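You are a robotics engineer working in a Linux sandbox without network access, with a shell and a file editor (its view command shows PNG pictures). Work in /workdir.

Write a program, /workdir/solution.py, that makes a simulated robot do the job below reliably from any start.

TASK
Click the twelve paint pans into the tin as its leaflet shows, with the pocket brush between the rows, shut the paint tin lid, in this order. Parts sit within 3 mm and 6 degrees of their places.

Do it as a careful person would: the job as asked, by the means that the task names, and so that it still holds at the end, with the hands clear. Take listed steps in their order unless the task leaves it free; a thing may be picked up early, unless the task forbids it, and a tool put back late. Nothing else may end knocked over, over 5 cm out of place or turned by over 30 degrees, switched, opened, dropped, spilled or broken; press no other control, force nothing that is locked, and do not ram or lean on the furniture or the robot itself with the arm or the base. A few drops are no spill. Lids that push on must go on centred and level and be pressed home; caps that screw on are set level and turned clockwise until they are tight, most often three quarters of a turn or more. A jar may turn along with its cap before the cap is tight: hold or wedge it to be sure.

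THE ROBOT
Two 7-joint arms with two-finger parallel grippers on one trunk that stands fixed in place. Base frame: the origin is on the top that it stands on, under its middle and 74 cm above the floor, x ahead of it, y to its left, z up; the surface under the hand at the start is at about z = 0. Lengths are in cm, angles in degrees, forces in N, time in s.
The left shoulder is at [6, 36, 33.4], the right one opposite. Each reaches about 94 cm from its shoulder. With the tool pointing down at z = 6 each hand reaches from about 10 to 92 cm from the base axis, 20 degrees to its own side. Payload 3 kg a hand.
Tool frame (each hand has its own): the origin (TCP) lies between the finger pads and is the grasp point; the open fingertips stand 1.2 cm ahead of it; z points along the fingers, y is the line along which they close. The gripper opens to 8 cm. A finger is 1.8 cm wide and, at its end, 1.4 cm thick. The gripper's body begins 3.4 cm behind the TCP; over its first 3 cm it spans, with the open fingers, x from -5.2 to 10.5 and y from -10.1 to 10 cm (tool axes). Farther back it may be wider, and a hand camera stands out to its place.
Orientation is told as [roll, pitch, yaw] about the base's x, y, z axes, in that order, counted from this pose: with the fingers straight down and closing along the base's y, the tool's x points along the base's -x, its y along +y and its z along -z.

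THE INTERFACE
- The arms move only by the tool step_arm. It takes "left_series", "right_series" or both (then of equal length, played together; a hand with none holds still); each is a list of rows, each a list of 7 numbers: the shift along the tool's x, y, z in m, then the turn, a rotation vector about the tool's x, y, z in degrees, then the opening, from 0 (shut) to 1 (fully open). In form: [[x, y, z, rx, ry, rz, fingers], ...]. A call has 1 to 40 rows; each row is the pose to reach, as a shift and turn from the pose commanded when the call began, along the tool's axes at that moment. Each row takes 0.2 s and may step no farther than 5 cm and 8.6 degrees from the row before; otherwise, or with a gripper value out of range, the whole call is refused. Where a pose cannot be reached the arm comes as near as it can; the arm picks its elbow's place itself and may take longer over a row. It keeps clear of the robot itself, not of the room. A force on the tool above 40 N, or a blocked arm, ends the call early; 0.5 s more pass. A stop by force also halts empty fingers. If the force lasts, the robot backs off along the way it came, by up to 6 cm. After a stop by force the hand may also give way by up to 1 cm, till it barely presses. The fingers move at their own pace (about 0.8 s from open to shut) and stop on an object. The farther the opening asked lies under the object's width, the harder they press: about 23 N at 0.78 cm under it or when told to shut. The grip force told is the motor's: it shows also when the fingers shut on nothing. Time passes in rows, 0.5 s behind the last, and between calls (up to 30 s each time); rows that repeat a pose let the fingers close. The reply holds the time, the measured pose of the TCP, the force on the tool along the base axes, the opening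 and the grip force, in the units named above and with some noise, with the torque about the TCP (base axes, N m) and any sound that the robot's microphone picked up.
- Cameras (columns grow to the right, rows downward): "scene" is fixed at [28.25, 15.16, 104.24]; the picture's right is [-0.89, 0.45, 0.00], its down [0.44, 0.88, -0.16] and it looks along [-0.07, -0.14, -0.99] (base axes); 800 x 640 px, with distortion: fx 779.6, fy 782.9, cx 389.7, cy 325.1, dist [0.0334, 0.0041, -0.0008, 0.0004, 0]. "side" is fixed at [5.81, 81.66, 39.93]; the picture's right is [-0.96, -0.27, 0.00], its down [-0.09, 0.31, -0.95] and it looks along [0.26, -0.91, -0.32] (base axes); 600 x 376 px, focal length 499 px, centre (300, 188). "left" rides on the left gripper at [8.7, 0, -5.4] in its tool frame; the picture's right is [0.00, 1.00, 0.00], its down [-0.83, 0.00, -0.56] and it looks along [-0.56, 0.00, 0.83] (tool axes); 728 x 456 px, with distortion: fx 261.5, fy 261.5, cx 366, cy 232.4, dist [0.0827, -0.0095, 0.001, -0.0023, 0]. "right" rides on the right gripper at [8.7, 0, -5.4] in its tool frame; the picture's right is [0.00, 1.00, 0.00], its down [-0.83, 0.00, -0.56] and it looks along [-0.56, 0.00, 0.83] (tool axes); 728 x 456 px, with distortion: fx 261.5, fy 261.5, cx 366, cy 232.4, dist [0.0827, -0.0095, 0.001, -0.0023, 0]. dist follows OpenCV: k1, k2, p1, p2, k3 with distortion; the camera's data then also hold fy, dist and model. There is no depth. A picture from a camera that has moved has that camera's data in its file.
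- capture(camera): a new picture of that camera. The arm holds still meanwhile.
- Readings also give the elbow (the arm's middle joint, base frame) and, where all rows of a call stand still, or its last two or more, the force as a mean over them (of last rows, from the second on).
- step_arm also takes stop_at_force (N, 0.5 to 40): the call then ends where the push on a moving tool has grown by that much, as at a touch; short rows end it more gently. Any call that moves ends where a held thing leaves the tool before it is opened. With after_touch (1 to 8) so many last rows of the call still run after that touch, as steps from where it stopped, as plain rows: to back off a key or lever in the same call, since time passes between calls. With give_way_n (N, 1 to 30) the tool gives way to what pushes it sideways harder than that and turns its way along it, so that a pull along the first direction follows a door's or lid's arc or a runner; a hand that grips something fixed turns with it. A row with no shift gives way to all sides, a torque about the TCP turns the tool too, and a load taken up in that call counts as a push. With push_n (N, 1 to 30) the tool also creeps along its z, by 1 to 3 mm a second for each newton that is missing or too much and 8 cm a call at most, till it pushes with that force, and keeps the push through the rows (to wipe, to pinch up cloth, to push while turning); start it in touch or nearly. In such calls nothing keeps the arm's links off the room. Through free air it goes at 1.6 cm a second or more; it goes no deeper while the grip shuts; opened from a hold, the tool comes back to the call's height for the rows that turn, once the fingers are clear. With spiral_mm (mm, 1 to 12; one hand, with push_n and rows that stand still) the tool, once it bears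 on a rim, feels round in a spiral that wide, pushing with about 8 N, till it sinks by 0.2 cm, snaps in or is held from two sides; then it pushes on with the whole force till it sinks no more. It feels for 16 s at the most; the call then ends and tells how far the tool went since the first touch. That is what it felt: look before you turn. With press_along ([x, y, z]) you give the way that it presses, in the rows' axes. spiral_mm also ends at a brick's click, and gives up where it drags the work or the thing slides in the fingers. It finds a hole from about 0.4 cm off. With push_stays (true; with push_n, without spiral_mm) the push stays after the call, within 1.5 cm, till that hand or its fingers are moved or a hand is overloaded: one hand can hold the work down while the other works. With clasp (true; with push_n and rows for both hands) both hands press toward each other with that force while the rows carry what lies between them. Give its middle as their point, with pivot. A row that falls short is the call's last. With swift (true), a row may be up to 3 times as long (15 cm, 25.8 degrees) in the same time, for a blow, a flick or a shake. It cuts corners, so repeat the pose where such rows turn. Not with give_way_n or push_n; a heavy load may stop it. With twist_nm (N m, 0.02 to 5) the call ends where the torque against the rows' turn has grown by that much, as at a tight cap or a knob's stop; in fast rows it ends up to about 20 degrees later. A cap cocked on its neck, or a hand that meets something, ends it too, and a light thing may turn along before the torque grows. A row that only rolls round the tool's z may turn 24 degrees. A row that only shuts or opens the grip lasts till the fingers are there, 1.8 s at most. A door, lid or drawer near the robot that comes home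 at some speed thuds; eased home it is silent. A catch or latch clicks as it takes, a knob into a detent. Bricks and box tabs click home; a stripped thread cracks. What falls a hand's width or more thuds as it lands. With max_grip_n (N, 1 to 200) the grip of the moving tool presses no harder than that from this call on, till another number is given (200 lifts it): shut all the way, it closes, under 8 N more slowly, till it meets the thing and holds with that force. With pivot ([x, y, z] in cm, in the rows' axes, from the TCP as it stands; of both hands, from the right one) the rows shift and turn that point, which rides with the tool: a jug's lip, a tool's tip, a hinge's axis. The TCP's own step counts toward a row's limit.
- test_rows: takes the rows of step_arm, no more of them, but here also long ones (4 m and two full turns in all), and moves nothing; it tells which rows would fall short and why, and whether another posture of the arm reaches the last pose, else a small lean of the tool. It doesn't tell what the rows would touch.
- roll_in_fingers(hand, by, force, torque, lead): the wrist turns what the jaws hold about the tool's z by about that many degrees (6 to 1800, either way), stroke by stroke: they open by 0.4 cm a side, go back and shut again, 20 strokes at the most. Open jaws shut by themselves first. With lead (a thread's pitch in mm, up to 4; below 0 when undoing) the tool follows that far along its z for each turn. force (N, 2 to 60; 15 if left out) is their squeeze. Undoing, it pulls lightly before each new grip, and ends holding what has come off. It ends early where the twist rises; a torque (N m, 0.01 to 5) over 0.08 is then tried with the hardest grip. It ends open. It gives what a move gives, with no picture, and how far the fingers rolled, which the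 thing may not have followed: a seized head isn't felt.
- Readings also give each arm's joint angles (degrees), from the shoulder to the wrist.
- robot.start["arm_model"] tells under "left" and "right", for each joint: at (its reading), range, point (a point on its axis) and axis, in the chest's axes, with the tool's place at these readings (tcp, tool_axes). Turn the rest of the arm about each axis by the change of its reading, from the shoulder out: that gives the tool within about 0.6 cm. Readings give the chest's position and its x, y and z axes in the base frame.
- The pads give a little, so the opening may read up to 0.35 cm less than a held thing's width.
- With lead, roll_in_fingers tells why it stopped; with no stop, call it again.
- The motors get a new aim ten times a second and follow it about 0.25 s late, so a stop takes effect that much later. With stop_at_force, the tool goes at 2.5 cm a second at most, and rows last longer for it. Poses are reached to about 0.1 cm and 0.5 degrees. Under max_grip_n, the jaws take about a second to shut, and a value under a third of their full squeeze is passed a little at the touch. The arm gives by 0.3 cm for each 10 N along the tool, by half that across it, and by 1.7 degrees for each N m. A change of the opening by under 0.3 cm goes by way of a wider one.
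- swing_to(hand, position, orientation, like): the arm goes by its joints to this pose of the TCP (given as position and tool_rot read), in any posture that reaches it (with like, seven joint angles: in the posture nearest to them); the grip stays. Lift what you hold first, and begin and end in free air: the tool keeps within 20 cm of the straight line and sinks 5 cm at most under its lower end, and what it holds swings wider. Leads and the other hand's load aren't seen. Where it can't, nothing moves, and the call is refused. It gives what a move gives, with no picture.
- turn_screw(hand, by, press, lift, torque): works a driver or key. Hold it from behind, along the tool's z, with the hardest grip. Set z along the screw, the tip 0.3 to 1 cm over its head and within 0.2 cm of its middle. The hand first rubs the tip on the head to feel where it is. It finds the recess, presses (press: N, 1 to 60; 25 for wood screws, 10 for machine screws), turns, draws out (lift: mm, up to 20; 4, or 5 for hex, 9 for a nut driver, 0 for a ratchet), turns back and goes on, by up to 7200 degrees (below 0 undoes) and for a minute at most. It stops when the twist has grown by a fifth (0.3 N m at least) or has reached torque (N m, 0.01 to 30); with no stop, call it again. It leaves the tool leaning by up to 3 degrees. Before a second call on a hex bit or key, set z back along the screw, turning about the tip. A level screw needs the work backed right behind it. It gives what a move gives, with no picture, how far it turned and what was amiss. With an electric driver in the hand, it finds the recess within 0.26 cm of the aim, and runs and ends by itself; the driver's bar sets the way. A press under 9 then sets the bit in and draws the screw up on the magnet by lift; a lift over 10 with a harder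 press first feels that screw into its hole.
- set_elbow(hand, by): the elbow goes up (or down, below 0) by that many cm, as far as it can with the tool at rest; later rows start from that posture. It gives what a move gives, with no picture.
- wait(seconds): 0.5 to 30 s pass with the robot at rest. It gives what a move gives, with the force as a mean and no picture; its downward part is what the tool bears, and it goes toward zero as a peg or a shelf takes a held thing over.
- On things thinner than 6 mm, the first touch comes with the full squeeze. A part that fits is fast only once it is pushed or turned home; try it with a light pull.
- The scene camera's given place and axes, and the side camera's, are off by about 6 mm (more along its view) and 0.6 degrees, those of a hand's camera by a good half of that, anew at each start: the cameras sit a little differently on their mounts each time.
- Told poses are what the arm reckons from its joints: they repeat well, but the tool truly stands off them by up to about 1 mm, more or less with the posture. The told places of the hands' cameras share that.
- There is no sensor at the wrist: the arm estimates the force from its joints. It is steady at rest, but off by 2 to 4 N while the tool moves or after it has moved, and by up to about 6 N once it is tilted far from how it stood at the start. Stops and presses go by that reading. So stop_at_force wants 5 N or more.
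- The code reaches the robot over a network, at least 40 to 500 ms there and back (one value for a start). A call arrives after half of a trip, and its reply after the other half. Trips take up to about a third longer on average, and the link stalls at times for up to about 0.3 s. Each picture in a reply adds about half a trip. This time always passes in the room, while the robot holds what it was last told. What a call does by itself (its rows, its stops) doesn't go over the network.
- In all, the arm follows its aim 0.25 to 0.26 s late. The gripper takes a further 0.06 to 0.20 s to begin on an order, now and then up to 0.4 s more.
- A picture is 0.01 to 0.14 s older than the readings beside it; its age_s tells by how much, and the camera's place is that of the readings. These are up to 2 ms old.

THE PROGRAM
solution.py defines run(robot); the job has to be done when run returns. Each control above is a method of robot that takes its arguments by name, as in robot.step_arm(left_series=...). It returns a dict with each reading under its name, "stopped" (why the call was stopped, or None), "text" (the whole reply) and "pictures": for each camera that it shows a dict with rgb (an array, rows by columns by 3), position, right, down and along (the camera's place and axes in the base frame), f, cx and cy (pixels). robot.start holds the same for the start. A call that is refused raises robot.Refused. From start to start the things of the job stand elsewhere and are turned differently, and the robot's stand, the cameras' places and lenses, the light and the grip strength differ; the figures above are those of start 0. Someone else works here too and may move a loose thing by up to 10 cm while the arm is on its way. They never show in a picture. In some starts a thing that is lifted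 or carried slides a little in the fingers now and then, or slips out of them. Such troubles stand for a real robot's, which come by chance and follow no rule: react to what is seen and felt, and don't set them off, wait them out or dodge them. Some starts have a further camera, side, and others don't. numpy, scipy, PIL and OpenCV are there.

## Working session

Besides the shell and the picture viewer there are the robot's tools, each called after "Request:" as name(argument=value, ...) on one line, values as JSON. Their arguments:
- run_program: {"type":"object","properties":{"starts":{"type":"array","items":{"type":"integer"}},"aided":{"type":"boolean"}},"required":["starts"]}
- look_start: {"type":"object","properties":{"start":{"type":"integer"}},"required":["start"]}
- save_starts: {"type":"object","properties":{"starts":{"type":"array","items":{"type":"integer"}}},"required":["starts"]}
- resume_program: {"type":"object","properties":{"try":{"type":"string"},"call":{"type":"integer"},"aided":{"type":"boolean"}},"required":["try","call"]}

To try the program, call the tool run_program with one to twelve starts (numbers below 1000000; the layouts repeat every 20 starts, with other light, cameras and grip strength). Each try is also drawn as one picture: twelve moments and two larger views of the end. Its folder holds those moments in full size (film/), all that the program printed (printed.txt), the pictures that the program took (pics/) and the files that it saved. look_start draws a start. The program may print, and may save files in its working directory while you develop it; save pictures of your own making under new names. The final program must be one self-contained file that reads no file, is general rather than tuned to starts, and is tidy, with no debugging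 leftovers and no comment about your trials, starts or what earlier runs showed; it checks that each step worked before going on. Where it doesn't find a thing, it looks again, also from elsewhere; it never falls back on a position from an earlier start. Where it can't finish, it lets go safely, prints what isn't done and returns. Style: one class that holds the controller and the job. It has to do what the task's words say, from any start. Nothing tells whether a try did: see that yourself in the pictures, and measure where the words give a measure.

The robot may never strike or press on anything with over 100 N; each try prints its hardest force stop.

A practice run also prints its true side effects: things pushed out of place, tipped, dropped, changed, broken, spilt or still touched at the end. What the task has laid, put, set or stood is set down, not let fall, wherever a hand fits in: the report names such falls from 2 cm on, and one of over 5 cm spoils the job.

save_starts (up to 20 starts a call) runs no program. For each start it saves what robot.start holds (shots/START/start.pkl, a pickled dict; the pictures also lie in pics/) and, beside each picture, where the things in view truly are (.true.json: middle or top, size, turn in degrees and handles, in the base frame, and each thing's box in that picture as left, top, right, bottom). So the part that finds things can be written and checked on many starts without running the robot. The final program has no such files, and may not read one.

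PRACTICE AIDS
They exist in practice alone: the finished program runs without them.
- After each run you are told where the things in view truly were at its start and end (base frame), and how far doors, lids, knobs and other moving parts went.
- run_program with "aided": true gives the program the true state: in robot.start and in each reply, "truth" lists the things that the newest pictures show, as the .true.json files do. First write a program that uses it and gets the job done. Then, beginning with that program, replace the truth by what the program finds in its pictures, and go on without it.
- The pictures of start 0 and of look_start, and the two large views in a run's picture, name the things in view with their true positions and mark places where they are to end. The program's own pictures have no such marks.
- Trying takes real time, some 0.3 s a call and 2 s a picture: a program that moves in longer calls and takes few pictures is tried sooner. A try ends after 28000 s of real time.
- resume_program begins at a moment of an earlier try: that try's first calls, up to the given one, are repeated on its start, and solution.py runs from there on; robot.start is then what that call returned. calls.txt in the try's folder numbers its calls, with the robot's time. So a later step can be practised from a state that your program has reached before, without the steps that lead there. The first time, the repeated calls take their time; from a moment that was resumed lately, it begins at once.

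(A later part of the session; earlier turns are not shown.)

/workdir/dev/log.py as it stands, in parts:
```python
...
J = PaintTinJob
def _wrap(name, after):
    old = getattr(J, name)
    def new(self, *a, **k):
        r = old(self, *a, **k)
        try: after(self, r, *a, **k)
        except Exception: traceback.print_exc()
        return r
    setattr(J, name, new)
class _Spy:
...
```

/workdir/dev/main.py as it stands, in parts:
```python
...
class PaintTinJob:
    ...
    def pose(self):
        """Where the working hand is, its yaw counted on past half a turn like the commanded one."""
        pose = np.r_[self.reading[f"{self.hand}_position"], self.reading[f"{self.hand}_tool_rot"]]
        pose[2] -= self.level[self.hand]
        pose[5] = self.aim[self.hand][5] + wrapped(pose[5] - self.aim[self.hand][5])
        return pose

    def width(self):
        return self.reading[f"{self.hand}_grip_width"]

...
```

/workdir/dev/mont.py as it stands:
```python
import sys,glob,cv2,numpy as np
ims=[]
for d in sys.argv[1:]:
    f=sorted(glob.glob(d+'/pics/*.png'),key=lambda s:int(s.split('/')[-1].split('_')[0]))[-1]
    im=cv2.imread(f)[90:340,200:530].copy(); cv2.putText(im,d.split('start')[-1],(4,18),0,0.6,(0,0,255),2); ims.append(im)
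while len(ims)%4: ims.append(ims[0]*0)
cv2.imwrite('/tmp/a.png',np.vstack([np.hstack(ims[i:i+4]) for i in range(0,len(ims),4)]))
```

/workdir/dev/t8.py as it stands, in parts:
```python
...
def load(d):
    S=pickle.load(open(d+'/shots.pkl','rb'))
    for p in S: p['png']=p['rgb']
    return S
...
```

View /tmp/a.png

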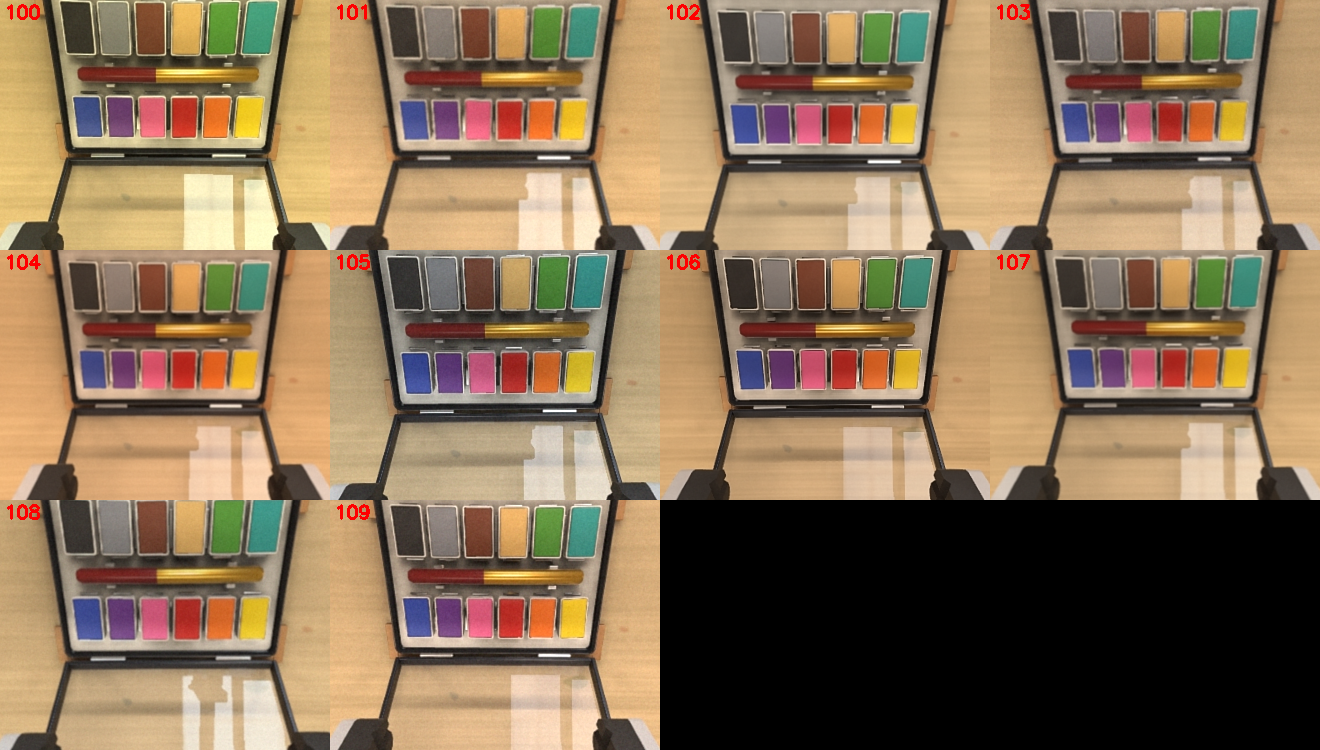

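Request:
run_program(starts=[110,111,112,113,114,115,116,117,118,119])

```text
start 110: the program ran to its end; ended at 535 s after 353 calls; force stops 0; side effects: none; picture: runs/040_start110/film.png
truly, at the start (base frame, cm): pocket brush middle [40.5, -23.5, 1.3], turned -90.0 degrees; yellow paint pan middle [32.8, -15.8, 1.4], turned -95.0 degrees; orange paint pan middle [25.0, 16.0, 1.4], turned -92.0 degrees; red paint pan middle [25.0, -29.0, 1.4], turned -85.0 degrees; pink paint pan middle [34.2, 21.2, 1.4], turned 45.0 degrees; purple paint pan middle [25.0, 10.0, 1.4], turned -98.0 degrees; blue paint pan middle [33.0, -23.0, 1.4], turned -88.0 degrees; teal paint pan middle [33.0, 16.0, 1.4], turned -89.0 degrees; green paint pan middle [25.0, -17.0, 1.4], turned -97.0 degrees; beige paint pan middle [33.0, 10.0, 1.4], turned -95.0 degrees; brown paint pan middle [33.0, -29.0, 1.4], turned -82.0 degrees; grey paint pan middle [25.0, -23.0, 1.4], turned -91.0 degrees; black paint pan middle [26.8, 22.6, 1.4], turned -90.0 degrees; paint tin lid middle [40.3, -3.5, 6.3], turned to 125.0 degrees (shut 0.0, open 125.0); paint tin leaflet middle [62.7, -2.1, 13.3], turned -92.0 degrees
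truly, at the end (base frame, cm): pocket brush middle [30.6, -3.6, 1.7], turned -90.0 degrees; yellow paint pan middle [33.4, 2.0, 1.8], turned 90.0 degrees; orange paint pan middle [33.4, -0.2, 1.8], turned -90.0 degrees; red paint pan middle [33.4, -2.4, 1.8], turned -90.0 degrees; pink paint pan middle [33.4, -4.6, 1.8], turned 90.0 degrees; purple paint pan middle [33.4, -6.8, 1.8], turned -90.0 degrees; blue paint pan middle [33.4, -9.1, 1.8], turned -90.0 degrees; teal paint pan middle [27.8, 2.0, 1.8], turned -90.0 degrees; green paint pan middle [27.8, -0.2, 1.8], turned -90.0 degrees; beige paint pan middle [27.8, -2.4, 1.8], turned -90.0 degrees; brown paint pan middle [27.8, -4.6, 1.8], turned -90.0 degrees; grey paint pan middle [27.8, -6.8, 1.8], turned -90.0 degrees; black paint pan middle [27.8, -9.1, 1.8], turned -90.0 degrees; paint tin lid middle [30.5, -3.5, 2.6], turned to -0.0 degrees (shut 0.0, open 125.0)
truly, parts that move: paint tin lid turns from 0 (shut) to 125 (open) degrees: 125 at the start, -0 to 125 on the way, -0 at the end
The tin is filled and shut.

start 111: the program ran to its end; ended at 522 s after 383 calls; force stops 0; side effects: none; picture: runs/040_start111/film.png
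truly, at the start (base frame, cm): pocket brush middle [40.5, -23.5, 1.3], turned -90.0 degrees; yellow paint pan middle [33.0, -17.0, 1.4], turned -94.0 degrees; orange paint pan middle [25.0, 16.0, 1.4], turned -92.0 degrees; red paint pan middle [25.0, -29.0, 1.4], turned -85.0 degrees; pink paint pan middle [33.0, 22.0, 1.4], turned -83.0 degrees; purple paint pan middle [25.0, 10.0, 1.4], turned -98.0 degrees; blue paint pan middle [33.0, -23.0, 1.4], turned -88.0 degrees; teal paint pan middle [33.0, 16.0, 1.4], turned -89.0 degrees; green paint pan middle [25.4, -15.8, 1.4], turned -17.0 degrees; beige paint pan middle [31.5, 8.6, 1.4], turned -39.0 degrees; brown paint pan middle [32.8, -27.1, 1.4], turned 47.0 degrees; grey paint pan middle [25.0, -23.0, 1.4], turned -91.0 degrees; black paint pan middle [25.0, 22.0, 1.4], turned -86.0 degrees; paint tin lid middle [40.3, -3.5, 6.3], turned to 125.0 degrees (shut 0.0, open 125.0); paint tin leaflet middle [63.0, -10.8, 13.3], turned -90.0 degrees; paint tin drawing board middle [35.0, -3.5, 0.7], turned -90.0 degrees
truly, at the end (base frame, cm): pocket brush middle [30.6, -3.5, 1.7], turned -90.0 degrees; yellow paint pan middle [33.4, 2.0, 1.8], turned 88.0 degrees; orange paint pan middle [33.4, -0.2, 1.8], turned -90.0 degrees; red paint pan middle [33.4, -2.4, 1.8], turned -90.0 degrees; pink paint pan middle [33.4, -4.6, 1.8], turned -90.0 degrees; purple paint pan middle [33.4, -6.9, 1.8], turned -90.0 degrees; blue paint pan middle [33.4, -9.1, 1.8], turned -90.0 degrees; teal paint pan middle [27.8, 2.0, 1.8], turned -90.0 degrees; green paint pan middle [27.8, -0.2, 1.8], turned 89.0 degrees; beige paint pan middle [27.8, -2.4, 1.8], turned 89.0 degrees; brown paint pan middle [27.8, -4.6, 1.8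], turned 91.0 degrees; grey paint pan middle [27.8, -6.9, 1.8], turned -88.0 degrees; black paint pan middle [27.8, -9.1, 1.8], turned -90.0 degrees; paint tin lid middle [30.5, -3.5, 2.6], turned to -0.0 degrees (shut 0.0, open 125.0); door lever middle [77.2, 71.2, 28.1], turned to -0.0 degrees (shut 0.0, open 40.0)
truly, parts that move: paint tin lid turns from 0 (shut) to 125 (open) degrees: 125 at the start, -0 to 125 on the way, -0 at the end; door lever turns from 0 (shut) to 40 (open) degrees: -0 at the start, -0 to -0 on the way, -0 at the end
The tin is filled and shut.

start 112: the program ran to its end; ended at 649 s after 427 calls; force stops 0; side effects: none; picture: runs/040_start112/film.png
truly, at the start (base frame, cm): pocket brush middle [40.5, -23.5, 1.3], turned -90.0 degrees; yellow paint pan middle [33.0, -17.0, 1.4], turned -94.0 degrees; orange paint pan middle [23.8, 16.0, 1.4], turned -150.0 degrees; red paint pan middle [25.0, -29.0, 1.4], turned -85.0 degrees; pink paint pan middle [33.0, 22.0, 1.4], turned -83.0 degrees; purple paint pan middle [25.0, 10.0, 1.4], turned -98.0 degrees; blue paint pan middle [33.0, -23.0, 1.4], turned -88.0 degrees; teal paint pan middle [33.0, 16.0, 1.4], turned -89.0 degrees; green paint pan middle [25.0, -17.0, 1.4], turned -97.0 degrees; beige paint pan middle [33.0, 10.0, 1.4], turned -95.0 degrees; brown paint pan middle [33.0, -29.0, 1.4], turned -82.0 degrees; grey paint pan middle [25.0, -23.0, 1.4], turned -91.0 degrees; black paint pan middle [25.0, 22.0, 1.4], turned -86.0 degrees; paint tin lid middle [40.3, -3.5, 6.3], turned to 125.0 degrees (shut 0.0, open 125.0); paint tin leaflet middle [62.7, -3.4, 13.3], turned -90.0 degrees; paint tin drawing board middle [35.0, -3.5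, 0.7], turned -90.0 degrees
truly, at the end (base frame, cm): pocket brush middle [30.6, -3.5, 1.7], turned -90.0 degrees; yellow paint pan middle [33.4, 2.0, 1.8], turned 90.0 degrees; orange paint pan middle [33.4, -0.2, 1.8], turned 90.0 degrees; red paint pan middle [33.4, -2.4, 1.8], turned -90.0 degrees; pink paint pan middle [33.4, -4.6, 1.8], turned 90.0 degrees; purple paint pan middle [33.4, -6.8, 1.8], turned -91.0 degrees; blue paint pan middle [33.4, -9.1, 1.8], turned -90.0 degrees; teal paint pan middle [27.8, 2.0, 1.8], turned -90.0 degrees; green paint pan middle [27.8, -0.2, 1.8], turned -90.0 degrees; beige paint pan middle [27.8, -2.4, 1.8], turned 90.0 degrees; brown paint pan middle [27.8, -4.6, 1.8], turned -90.0 degrees; grey paint pan middle [27.8, -6.8, 1.8], turned -90.0 degrees; black paint pan middle [27.8, -9.1, 1.8], turned -90.0 degrees; paint tin lid middle [30.5, -3.5, 2.6], turned to -0.0 degrees (shut 0.0, open 125.0)
truly, parts that move: paint tin lid turns from 0 (shut) to 125 (open) degrees: 125 at the start, -0 to 125 on the way, -0 at the end
The tin is filled and shut.

start 113: the program ran to its end; ended at 556 s after 353 calls; force stops 0; side effects: none; picture: runs/040_start113/film.png
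truly, at the start (base frame, cm): pocket brush middle [35.5, -23.5, 1.3], turned -90.0 degrees; yellow paint pan middle [28.5, -17.9, 1.4], turned 40.0 degrees; orange paint pan middle [20.5, 17.5, 1.4], turned 5.0 degrees; red paint pan middle [20.0, -29.0, 1.4], turned -85.0 degrees; pink paint pan middle [28.0, 22.0, 1.4], turned -83.0 degrees; purple paint pan middle [21.5, 11.1, 1.4], turned 140.0 degrees; blue paint pan middle [28.0, -23.0, 1.4], turned -88.0 degrees; teal paint pan middle [28.0, 16.0, 1.4], turned -89.0 degrees; green paint pan middle [20.0, -17.0, 1.4], turned -97.0 degrees; beige paint pan middle [28.0, 10.0, 1.4], turned -95.0 degrees; brown paint pan middle [28.0, -29.0, 1.4], turned -82.0 degrees; grey paint pan middle [20.0, -23.0, 1.4], turned -91.0 degrees; black paint pan middle [20.0, 22.0, 1.4], turned -86.0 degrees; paint tin lid middle [35.3, -3.5, 6.3], turned to 125.0 degrees (shut 0.0, open 125.0); paint tin leaflet middle [57.2, -5.1, 13.3], turned -88.0 degrees
truly, at the end (base frame, cm): pocket brush middle [25.6, -3.5, 1.7], turned -90.0 degrees; yellow paint pan middle [28.4, 2.1, 1.8], turned 90.0 degrees; orange paint pan middle [28.4, -0.2, 1.8], turned -90.0 degrees; red paint pan middle [28.4, -2.4, 1.8], turned -90.0 degrees; pink paint pan middle [28.4, -4.6, 1.8], turned -90.0 degrees; purple paint pan middle [28.4, -6.8, 1.8], turned 90.0 degrees; blue paint pan middle [28.4, -9.0, 1.8], turned -90.0 degrees; teal paint pan middle [22.8, 2.0, 1.8], turned -90.0 degrees; green paint pan middle [22.8, -0.2, 1.8], turned -90.0 degrees; beige paint pan middle [22.8, -2.4, 1.8], turned -90.0 degrees; brown paint pan middle [22.8, -4.6, 1.8], turned -90.0 degrees; grey paint pan middle [22.8, -6.8, 1.8], turned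 -90.0 degrees; black paint pan middle [22.8, -9.1, 1.8], turned -90.0 degrees; paint tin lid middle [25.5, -3.5, 2.6], turned to -0.0 degrees (shut 0.0, open 125.0); door lever middle [72.2, 71.2, 28.1], turned to -0.0 degrees (shut 0.0, open 40.0)
truly, parts that move: paint tin lid turns from 0 (shut) to 125 (open) degrees: 125 at the start, -0 to 125 on the way, -0 at the end; door lever turns from 0 (shut) to 40 (open) degrees: -0 at the start, -0 to -0 on the way, -0 at the end
The tin is filled and shut.

start 114: the program ran to its end; ended at 463 s after 360 calls; force stops 0; side effects: none; picture: runs/040_start114/film.png
truly, at the start (base frame, cm): pocket brush middle [40.5, -23.5, 1.3], turned -90.0 degrees; yellow paint pan middle [33.0, -17.0, 1.4], turned -94.0 degrees; orange paint pan middle [24.4, 14.0, 1.4], turned 177.0 degrees; red paint pan middle [25.0, -29.0, 1.4], turned -85.0 degrees; pink paint pan middle [33.0, 22.0, 1.4], turned -83.0 degrees; purple paint pan middle [25.0, 10.0, 1.4], turned -98.0 degrees; blue paint pan middle [33.0, -23.0, 1.4], turned -88.0 degrees; teal paint pan middle [33.0, 16.0, 1.4], turned -89.0 degrees; green paint pan middle [25.0, -17.0, 1.4], turned -97.0 degrees; beige paint pan middle [33.0, 10.0, 1.4], turned -95.0 degrees; brown paint pan middle [33.0, -29.0, 1.4], turned -82.0 degrees; grey paint pan middle [23.7, -24.6, 1.4], turned 84.0 degrees; black paint pan middle [25.0, 22.0, 1.4], turned -86.0 degrees; paint tin lid middle [40.3, -3.5, 6.3], turned to 125.0 degrees (shut 0.0, open 125.0); paint tin leaflet middle [62.0, -3.5, 13.3], turned -90.0 degrees; paint tin drawing board middle [35.0, -3.5, 0.7], turned -90.0 degrees
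truly, at the end (base frame, cm): pocket brush middle [30.6, -3.5, 1.7], turned -90.0 degrees; yellow paint pan middle [33.4, 2.0, 1.8], turned 90.0 degrees; orange paint pan middle [33.4, -0.2, 1.8], turned 90.0 degrees; red paint pan middle [33.4, -2.4, 1.8], turned -88.0 degrees; pink paint pan middle [33.4, -4.6, 1.8], turned -90.0 degrees; purple paint pan middle [33.4, -6.8, 1.8], turned -90.0 degrees; blue paint pan middle [33.4, -9.1, 1.8], turned -90.0 degrees; teal paint pan middle [27.8, 2.0, 1.8], turned -90.0 degrees; green paint pan middle [27.8, -0.2, 1.8], turned -90.0 degrees; beige paint pan middle [27.8, -2.4, 1.8], turned -90.0 degrees; brown paint pan middle [27.8, -4.6, 1.8], turned -90.0 degrees; grey paint pan middle [27.8, -6.8, 1.8], turned 90.0 degrees; black paint pan middle [27.8, -9.1, 1.8], turned -90.0 degrees; paint tin lid middle [30.5, -3.5, 2.6], turned to -0.0 degrees (shut 0.0, open 125.0); door lever middle [77.2, 71.1, 28.1], turned to -0.0 degrees (shut 0.0, open 40.0)
truly, parts that move: paint tin lid turns from 0 (shut) to 125 (open) degrees: 125 at the start, -0 to 125 on the way, -0 at the end; door lever turns from 0 (shut) to 40 (open) degrees: -0 at the start, -0 to -0 on the way, -0 at the end
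The tin is filled and shut.

start 115: the program ran to its end; ended at 508 s after 355 calls; force stops 0; side effects: none; picture: runs/040_start115/film.png
truly, at the start (base frame, cm): pocket brush middle [40.5, -23.5, 1.3], turned -90.0 degrees; yellow paint pan middle [33.0, -17.0, 1.4], turned -94.0 degrees; orange paint pan middle [25.0, 16.0, 1.4], turned -92.0 degrees; red paint pan middle [25.0, -29.0, 1.4], turned -85.0 degrees; pink paint pan middle [33.0, 22.0, 1.4], turned -83.0 degrees; purple paint pan middle [25.0, 10.0, 1.4], turned -98.0 degrees; blue paint pan middle [33.0, -23.0, 1.4], turned -88.0 degrees; teal paint pan middle [33.0, 16.0, 1.4], turned -89.0 degrees; green paint pan middle [25.0, -17.0, 1.4], turned -97.0 degrees; beige paint pan middle [33.0, 10.0, 1.4], turned -95.0 degrees; brown paint pan middle [34.6, -27.1, 1.4], turned -28.0 degrees; grey paint pan middle [26.8, -21.4, 1.4], turned 10.0 degrees; black paint pan middle [25.0, 22.0, 1.4], turned -86.0 degrees; paint tin lid middle [40.3, -3.5, 6.3], turned to 125.0 degrees (shut 0.0, open 125.0); paint tin leaflet middle [62.6, -4.5, 13.3], turned -91.0 degrees; paint tin drawing board middle [35.0, -3.5, 0.7], turned -90.0 degrees
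truly, at the end (base frame, cm): pocket brush middle [30.6, -3.5, 1.7], turned -90.0 degrees; yellow paint pan middle [33.4, 2.0, 1.8], turned 90.0 degrees; orange paint pan middle [33.4, -0.2, 1.8], turned -89.0 degrees; red paint pan middle [33.4, -2.4, 1.8], turned -91.0 degrees; pink paint pan middle [33.4, -4.6, 1.8], turned -90.0 degrees; purple paint pan middle [33.4, -6.9, 1.8], turned -88.0 degrees; blue paint pan middle [33.4, -9.1, 1.8], turned -91.0 degrees; teal paint pan middle [27.8, 2.0, 1.8], turned -90.0 degrees; green paint pan middle [27.8, -0.2, 1.8], turned -90.0 degrees; beige paint pan middle [27.8, -2.4, 1.8], turned -90.0 degrees; brown paint pan middle [27.8, -4.6, 1.8], turned 89.0 degrees; grey paint pan middle [27.8, -6.9, 1.8], turned 90.0 degrees; black paint pan middle [27.8, -9.1, 1.8], turned -90.0 degrees; paint tin lid middle [30.5, -3.5, 2.6], turned to -0.0 degrees (shut 0.0, open 125.0)
truly, parts that move: paint tin lid turns from 0 (shut) to 125 (open) degrees: 125 at the start, -0 to 125 on the way, -0 at the end
The tin is filled and shut.

start 116: the program ran to its end; ended at 534 s after 381 calls; force stops 0; side effects: none; picture: runs/040_start116/film.png
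truly, at the start (base frame, cm): pocket brush middle [40.5, -33.5, 1.3], turned -90.0 degrees; yellow paint pan middle [33.0, -27.0, 1.4], turned -94.0 degrees; orange paint pan middle [25.0, 6.0, 1.4], turned -92.0 degrees; red paint pan middle [26.8, -39.9, 1.4], turned -152.0 degrees; pink paint pan middle [32.6, 10.4, 1.4], turned 152.0 degrees; purple paint pan middle [25.0, 0.0, 1.4], turned -98.0 degrees; blue paint pan middle [33.0, -33.0, 1.4], turned -88.0 degrees; teal paint pan middle [33.0, 6.0, 1.4], turned -89.0 degrees; green paint pan middle [25.0, -27.0, 1.4], turned -97.0 degrees; beige paint pan middle [33.0, 0.0, 1.4], turned -95.0 degrees; brown paint pan middle [33.0, -39.0, 1.4], turned -82.0 degrees; grey paint pan middle [25.0, -33.0, 1.4], turned -91.0 degrees; black paint pan middle [25.0, 12.0, 1.4], turned -86.0 degrees; paint tin lid middle [40.3, -13.5, 6.3], turned to 125.0 degrees (shut 0.0, open 125.0); paint tin leaflet middle [62.8, -6.8, 13.3], turned -90.0 degrees; paint tin drawing board middle [35.0, -13.5, 0.7], turned -90.0 degrees
truly, at the end (base frame, cm): pocket brush middle [30.6, -13.6, 1.7], turned -90.0 degrees; yellow paint pan middle [33.3, -8.0, 1.8], turned 90.0 degrees; orange paint pan middle [33.3, -10.2, 1.8], turned -90.0 degrees; red paint pan middle [33.3, -12.4, 1.8], turned -90.0 degrees; pink paint pan middle [33.3, -14.6, 1.8], turned 90.0 degrees; purple paint pan middle [33.3, -16.8, 1.8], turned -90.0 degrees; blue paint pan middle [33.3, -19.1, 1.8], turned -90.0 degrees; teal paint pan middle [27.7, -8.0, 1.8], turned -90.0 degrees; green paint pan middle [27.7, -10.2, 1.8], turned -90.0 degrees; beige paint pan middle [27.7, -12.4, 1.8], turned -90.0 degrees; brown paint pan middle [27.7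, -14.6, 1.8], turned -90.0 degrees; grey paint pan middle [27.7, -16.8, 1.8], turned -90.0 degrees; black paint pan middle [27.7, -19.1, 1.8], turned -91.0 degrees; paint tin lid middle [30.5, -13.5, 2.6], turned to -0.0 degrees (shut 0.0, open 125.0)
truly, parts that move: paint tin lid turns from 0 (shut) to 125 (open) degrees: 125 at the start, -0 to 125 on the way, -0 at the end
The tin is filled and shut.

start 117: the program ran to its end; ended at 504 s after 341 calls; force stops 0; side effects: none; picture: runs/040_start117/film.png
truly, at the start (base frame, cm): pocket brush middle [40.5, -23.5, 1.3], turned -90.0 degrees; yellow paint pan middle [33.0, -17.0, 1.4], turned -94.0 degrees; orange paint pan middle [26.1, 15.3, 1.4], turned -61.0 degrees; red paint pan middle [25.9, -30.0, 1.4], turned 43.0 degrees; pink paint pan middle [33.0, 22.0, 1.4], turned -83.0 degrees; purple paint pan middle [25.0, 10.0, 1.4], turned -98.0 degrees; blue paint pan middle [33.0, -23.0, 1.4], turned -88.0 degrees; teal paint pan middle [33.0, 16.0, 1.4], turned -89.0 degrees; green paint pan middle [25.7, -16.2, 1.4], turned 80.0 degrees; beige paint pan middle [33.0, 10.0, 1.4], turned -95.0 degrees; brown paint pan middle [31.2, -30.1, 1.4], turned 66.0 degrees; grey paint pan middle [25.0, -23.0, 1.4], turned -91.0 degrees; black paint pan middle [25.0, 22.0, 1.4], turned -86.0 degrees; paint tin lid middle [40.3, -3.5, 6.3], turned to 125.0 degrees (shut 0.0, open 125.0); paint tin leaflet middle [62.9, -5.2, 13.3], turned -90.0 degrees; paint tin drawing board middle [35.0, -3.5, 0.7], turned -90.0 degrees
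truly, at the end (base frame, cm): pocket brush middle [30.6, -3.6, 1.7], turned -90.0 degrees; yellow paint pan middle [33.4, 2.0, 1.8], turned 90.0 degrees; orange paint pan middle [33.4, -0.2, 1.8], turned -90.0 degrees; red paint pan middle [33.4, -2.4, 1.8], turned 90.0 degrees; pink paint pan middle [33.4, -4.6, 1.8], turned -90.0 degrees; purple paint pan middle [33.4, -6.8, 1.8], turned 90.0 degrees; blue paint pan middle [33.4, -9.1, 1.8], turned -90.0 degrees; teal paint pan middle [27.8, 2.0, 1.8], turned -90.0 degrees; green paint pan middle [27.8, -0.2, 1.8], turned 90.0 degrees; beige paint pan middle [27.8, -2.4, 1.8], turned -90.0 degrees; brown paint pan middle [27.8, -4.6, 1.8], turned 91.0 degrees; grey paint pan middle [27.8, -6.8, 1.8], turned -90.0 degrees; black paint pan middle [27.8, -9.1, 1.8], turned -90.0 degrees; paint tin lid middle [30.5, -3.5, 2.6], turned to -0.0 degrees (shut 0.0, open 125.0)
truly, parts that move: paint tin lid turns from 0 (shut) to 125 (open) degrees: 125 at the start, -0 to 125 on the way, -0 at the end
The tin is filled and shut.

start 118: the program ran to its end; ended at 572 s after 417 calls; force stops 0; side effects: none; picture: runs/040_start118/film.png
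truly, at the start (base frame, cm): pocket brush middle [35.5, -18.5, 1.3], turned -90.0 degrees; yellow paint pan middle [28.0, -12.0, 1.4], turned -94.0 degrees; orange paint pan middle [20.0, 21.0, 1.4], turned -92.0 degrees; red paint pan middle [20.0, -24.0, 1.4], turned -85.0 degrees; pink paint pan middle [28.0, 27.0, 1.4], turned -83.0 degrees; purple paint pan middle [20.0, 15.0, 1.4], turned -98.0 degrees; blue paint pan middle [28.8, -19.7, 1.4], turned 114.0 degrees; teal paint pan middle [28.0, 21.0, 1.4], turned -89.0 degrees; green paint pan middle [18.8, -12.6, 1.4], turned 129.0 degrees; beige paint pan middle [28.0, 15.0, 1.4], turned -95.0 degrees; brown paint pan middle [28.0, -24.0, 1.4], turned -82.0 degrees; grey paint pan middle [20.0, -18.0, 1.4], turned -91.0 degrees; black paint pan middle [20.0, 27.0, 1.4], turned -86.0 degrees; paint tin lid middle [35.3, 1.5, 6.3], turned to 125.0 degrees (shut 0.0, open 125.0); paint tin leaflet middle [58.0, 0.0, 13.3], turned -91.0 degrees; paint tin drawing board middle [30.0, 1.5, 0.7], turned -90.0 degrees
truly, at the end (base frame, cm): pocket brush middle [25.6, 1.5, 1.7], turned -90.0 degrees; yellow paint pan middle [28.4, 7.1, 1.8], turned 88.0 degrees; orange paint pan middle [28.4, 4.8, 1.8], turned -90.0 degrees; red paint pan middle [28.4, 2.6, 1.8], turned -90.0 degrees; pink paint pan middle [28.4, 0.4, 1.8], turned -90.0 degrees; purple paint pan middle [28.4, -1.8, 1.8], turned -90.0 degrees; blue paint pan middle [28.4, -4.0, 1.8], turned 90.0 degrees; teal paint pan middle [22.8, 7.1, 1.8], turned -90.0 degrees; green paint pan middle [22.8, 4.8, 1.8], turned -90.0 degrees; beige paint pan middle [22.8, 2.6, 1.8], turned -90.0 degrees; brown paint pan middle [22.8, 0.4, 1.8], turned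 -90.0 degrees; grey paint pan middle [22.8, -1.8, 1.8], turned 90.0 degrees; black paint pan middle [22.8, -4.0, 1.8], turned 90.0 degrees; paint tin lid middle [25.5, 1.5, 2.6], turned to -0.0 degrees (shut 0.0, open 125.0)
truly, parts that move: paint tin lid turns from 0 (shut) to 125 (open) degrees: 125 at the start, -0 to 125 on the way, -0 at the end
The tin is filled and shut.

start 119: the program ran to its end; ended at 685 s after 442 calls; force stops 0; side effects: none; picture: runs/040_start119/film.png
truly, at the start (base frame, cm): pocket brush middle [40.5, -23.5, 1.3], turned -90.0 degrees; yellow paint pan middle [34.8, -17.8, 1.4], turned 55.0 degrees; orange paint pan middle [25.0, 16.0, 1.4], turned -92.0 degrees; red paint pan middle [25.0, -29.0, 1.4], turned -85.0 degrees; pink paint pan middle [33.0, 22.0, 1.4], turned -83.0 degrees; purple paint pan middle [25.0, 10.0, 1.4], turned -98.0 degrees; blue paint pan middle [34.7, -23.8, 1.4], turned 34.0 degrees; teal paint pan middle [33.0, 16.0, 1.4], turned -89.0 degrees; green paint pan middle [25.0, -17.0, 1.4], turned -97.0 degrees; beige paint pan middle [33.0, 10.0, 1.4], turned -95.0 degrees; brown paint pan middle [33.0, -29.0, 1.4], turned -82.0 degrees; grey paint pan middle [25.1, -23.9, 1.4], turned 8.0 degrees; black paint pan middle [25.0, 22.0, 1.4], turned -86.0 degrees; paint tin lid middle [40.3, -3.5, 6.3], turned to 125.0 degrees (shut 0.0, open 125.0); paint tin leaflet middle [62.0, -3.5, 13.3], turned -90.0 degrees; paint tin drawing board middle [35.0, -3.5, 0.7], turned -90.0 degrees
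truly, at the end (base frame, cm): pocket brush middle [30.6, -3.7, 1.7], turned -90.0 degrees; yellow paint pan middle [33.4, 2.0, 1.8], turned 90.0 degrees; orange paint pan middle [33.4, -0.2, 1.8], turned -90.0 degrees; red paint pan middle [33.4, -2.4, 1.8], turned -90.0 degrees; pink paint pan middle [33.4, -4.6, 1.8], turned -90.0 degrees; purple paint pan middle [33.4, -6.8, 1.8], turned -90.0 degrees; blue paint pan middle [33.4, -9.1, 1.8], turned 90.0 degrees; teal paint pan middle [27.8, 2.0, 1.8], turned -90.0 degrees; green paint pan middle [27.8, -0.2, 1.8], turned -90.0 degrees; beige paint pan middle [27.8, -2.4, 1.8], turned -90.0 degrees; brown paint pan middle [27.8, -4.6, 1.8], turned -90.0 degrees; grey paint pan middle [27.8, -6.8, 1.8], turned 89.0 degrees; black paint pan middle [27.8, -9.1, 1.8], turned -90.0 degrees; paint tin lid middle [30.5, -3.5, 2.6], turned to -0.0 degrees (shut 0.0, open 125.0); door lever middle [77.2, 71.2, 28.1], turned to -0.0 degrees (shut 0.0, open 40.0)
truly, parts that move: paint tin lid turns from 0 (shut) to 125 (open) degrees: 125 at the start, -0 to 125 on the way, -0 at the end; door lever turns from 0 (shut) to 40 (open) degrees: -0 at the start, -0 to -0 on the way, -0 at the end
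The tin is filled and shut.
```

```bash
cd /workdir && python dev/mont.py runs/040_* && cat > dev/seq.py <<'E'
# the kinds of pictures in a clean run, from the camera's place: s = search, F/N = far/near over a thing, P = over the tin with a load
import sys,glob,json,numpy as np
for d in sys.argv[1:]:
    out=[]
    for f in sorted(glob.glob(d+'/pics/*.json'),key=lambda s:int(s.split('/')[-1].split('_')[0])):
        n=int(f.split('/')[-1].split('_')[0]); c=json.load(open(f))
        if n==0 or 'position' not in c: continue
        z=c['position'][2]; tilt=np.degrees(np.arccos(-c['along'][2]))
        k='P' if z<11.2 and abs(tilt-34)<3 else 'N' if z<13.2 else 'F' if abs(tilt-34)<3 else 's'
        out.append((k,n))
    print(d[-3:],''.join(k for k,n in out))
E
python dev/seq.py runs/039_* runs/040_*
```

```text
100 sFFFsFFFsssssFNPFNPFNPFNPFNPFNFNPFNPFNPFNPFNPsNFNPssssNFNPsFNPss
101 sFFFsFFFsssssFNPFNPFNPFNPFNPFNPFNPFNPFNPFNPFNPsNFNPsFNPss
102 sFFFsFFFsssssFNPFNPFNPFNPFNPFNPFNPFNPFNPFNPFNPFNPsFNsssFNNss
103 sFFFsFFFsssssFNPFNPFNPFNPFNPsFNPFNPFNPFNPFNPsNFNPssFNNssFNPss
104 sFFFsFFFsssssFNPFNPFNPFNPFNPFNPFNPFNPFNPFNFNPsNFNPssFNPsFNPss
105 sFFFsFFFsssssFNFNPFNPFNPFNPFNPFNPFNPFNPFNPsNFNPssFNPsNFNPsFNPss
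106 sFFFsFFFsssssFNPFNFNPFNPFNPFNPFNPFNPFNPFNPFNPFNPFNPsFNNss
107 sFFFsFFFsssssFNPFNPFNPFNPFNsFNPFNPFNPFNPFNPFNPFNFNPsNFNPsFNPss
108 sFFFsFFFsssssFNPFNPFNPFNPFNPFNPFNPFNPFNPFNPFNPsNFNPsFNPss
109 sFFFsFFFsssssFNPFNPFNPFNPFNPFNPFNPFNPFNPsNFNPsNFNPssFNPsFNPss
110 sFFFsFFFsssssFNPFNPFNPFNPFNPFNPFNPFNPFNPFNPFNPsNFNPsFNPss
111 sFFFsFFFsssssFNPFNPFNPFNPFNPFNPFNPFNPFNPFNPFNFNPsNFNPsFNPss
112 sFFFsFFFsssssFNPFNPFNPFNFNPFNPFNPFNPFNPFNsFNPFNFNPsNFNPssFNsFNPsFNNss
113 sFFFsFFFsssssFNPFNPFNPFNPFNPFNPFNPFNPFNPFNPssFNPssFNPsFNPss
114 sFFFsFFFsssssFNPFNPFNPFNPFNPFNPFNPFNPFNPFNPFNPsNFNPsFNPss
115 sFFFsFFFsssssFNPFNPFNPFNPFNPFNPFNPFNPFNPFNPFNPsNFNPsFNPss
116 sFFFsFFFsssssFNPFNPFNPFNPFNPFNPFNPFNPFNPsNFNPssFNPssFNPsFNPss
117 sFFFsFFFsssssFNPFNPFNPFNPFNFNPFFNPFNPFNPFNPFNPFNPFNPsFNNss
118 sFFFsFFFsssssFsFNPFNsFNFNPFNPFNPFNPFNPFNPFNPFNPFNPsNFNPsssNFNPsFNPss
119 sFFFsFFFsssssFNPFNPFNPFNPFNPFNPFNPFNPFNPFNPFNFNPFNsNssNsssssFNPsFNPss
```

View /tmp/a.png

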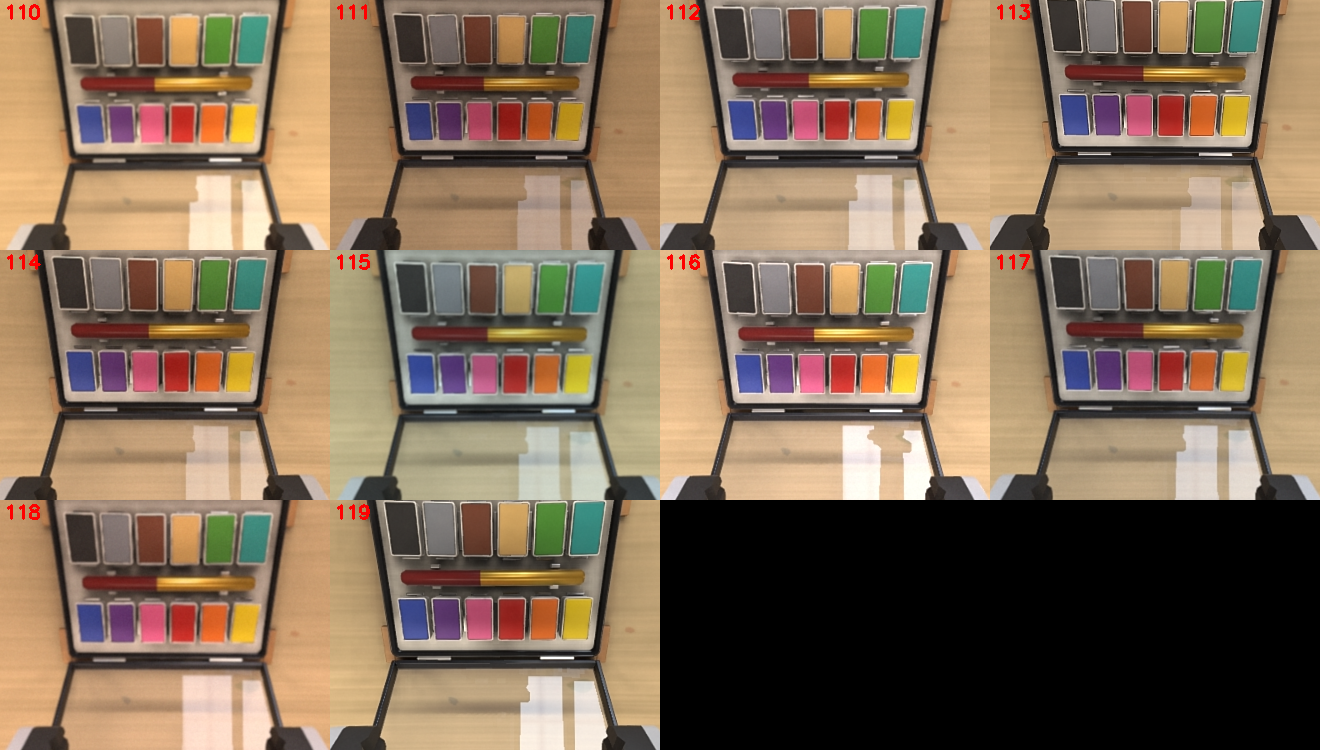

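```bash
cd /workdir && cat > dev/sheet.py <<'E'
import sys,glob,cv2,numpy as np
# usage: run:first:last (indices among the hand pictures) ...
rows=[]
for a in sys.argv[1:]:
    d,i,j=a.split(':'); d=glob.glob('runs/*_start'+d)[-1]
    fs=[f for f in sorted(glob.glob(d+'/pics/*.png'),key=lambda s:int(s.split('/')[-1].split('_')[0])) if not f.split('/')[-1].startswith('000')]
    for f in fs[int(i):int(j)]:
        im=cv2.resize(cv2.imread(f)[20:420,84:644],(392,280),interpolation=cv2.INTER_AREA); cv2.putText(im,d[-3:]+' '+f.split('/')[-1][:5],(4,18),0,0.6,(0,0,255),2); rows.append(im)
while len(rows)%4: rows.append(rows[0]*0)
cv2.imwrite('/tmp/a.png',np.vstack([np.hstack(rows[i:i+4]) for i in range(0,len(rows),4)]))
E
python dev/sheet.py 119:48:64
```

```text
(no output)
```

View /tmp/a.png

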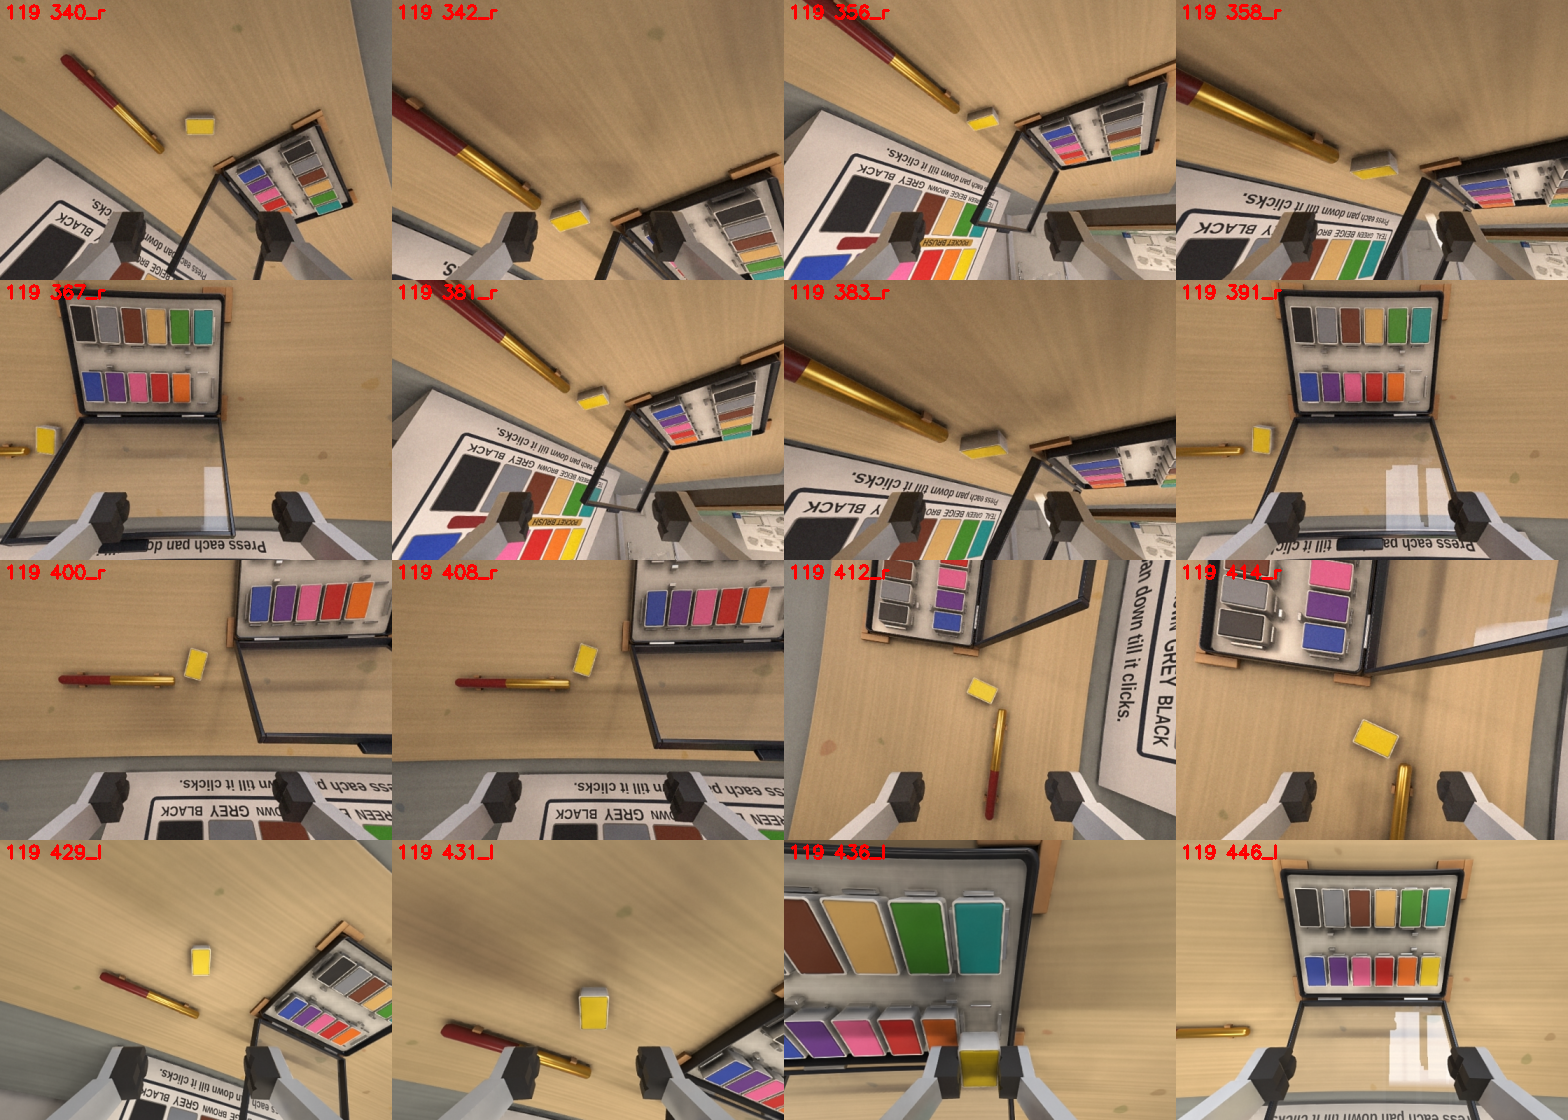

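```bash
cd /workdir && cat dev/main.py dev/log.py > solution.py && cat >> solution.py <<'E'

def _take2(j, ok, p):
    if not ok: print('    grip', p.grip, 'span', p.span, 'opening %.1f' % p.opening, 'log', j.robot.hist[-5:])
_wrap('take', _take2)
_play0 = J.play
def _play(self, poses, openings, **k):
    r = _play0(self, poses, openings, **k)
    if not hasattr(self.robot, 'hist') or 'hist' not in vars(self.robot): self.robot.hist = []
    self.robot.hist.append((round(float(self.pose()[2]), 2), self.width(), r, self.reading[self.hand + '_force']))
    return r
_Spy.hist = None
J.play = _play
E
echo ok
```

```text
ok
```

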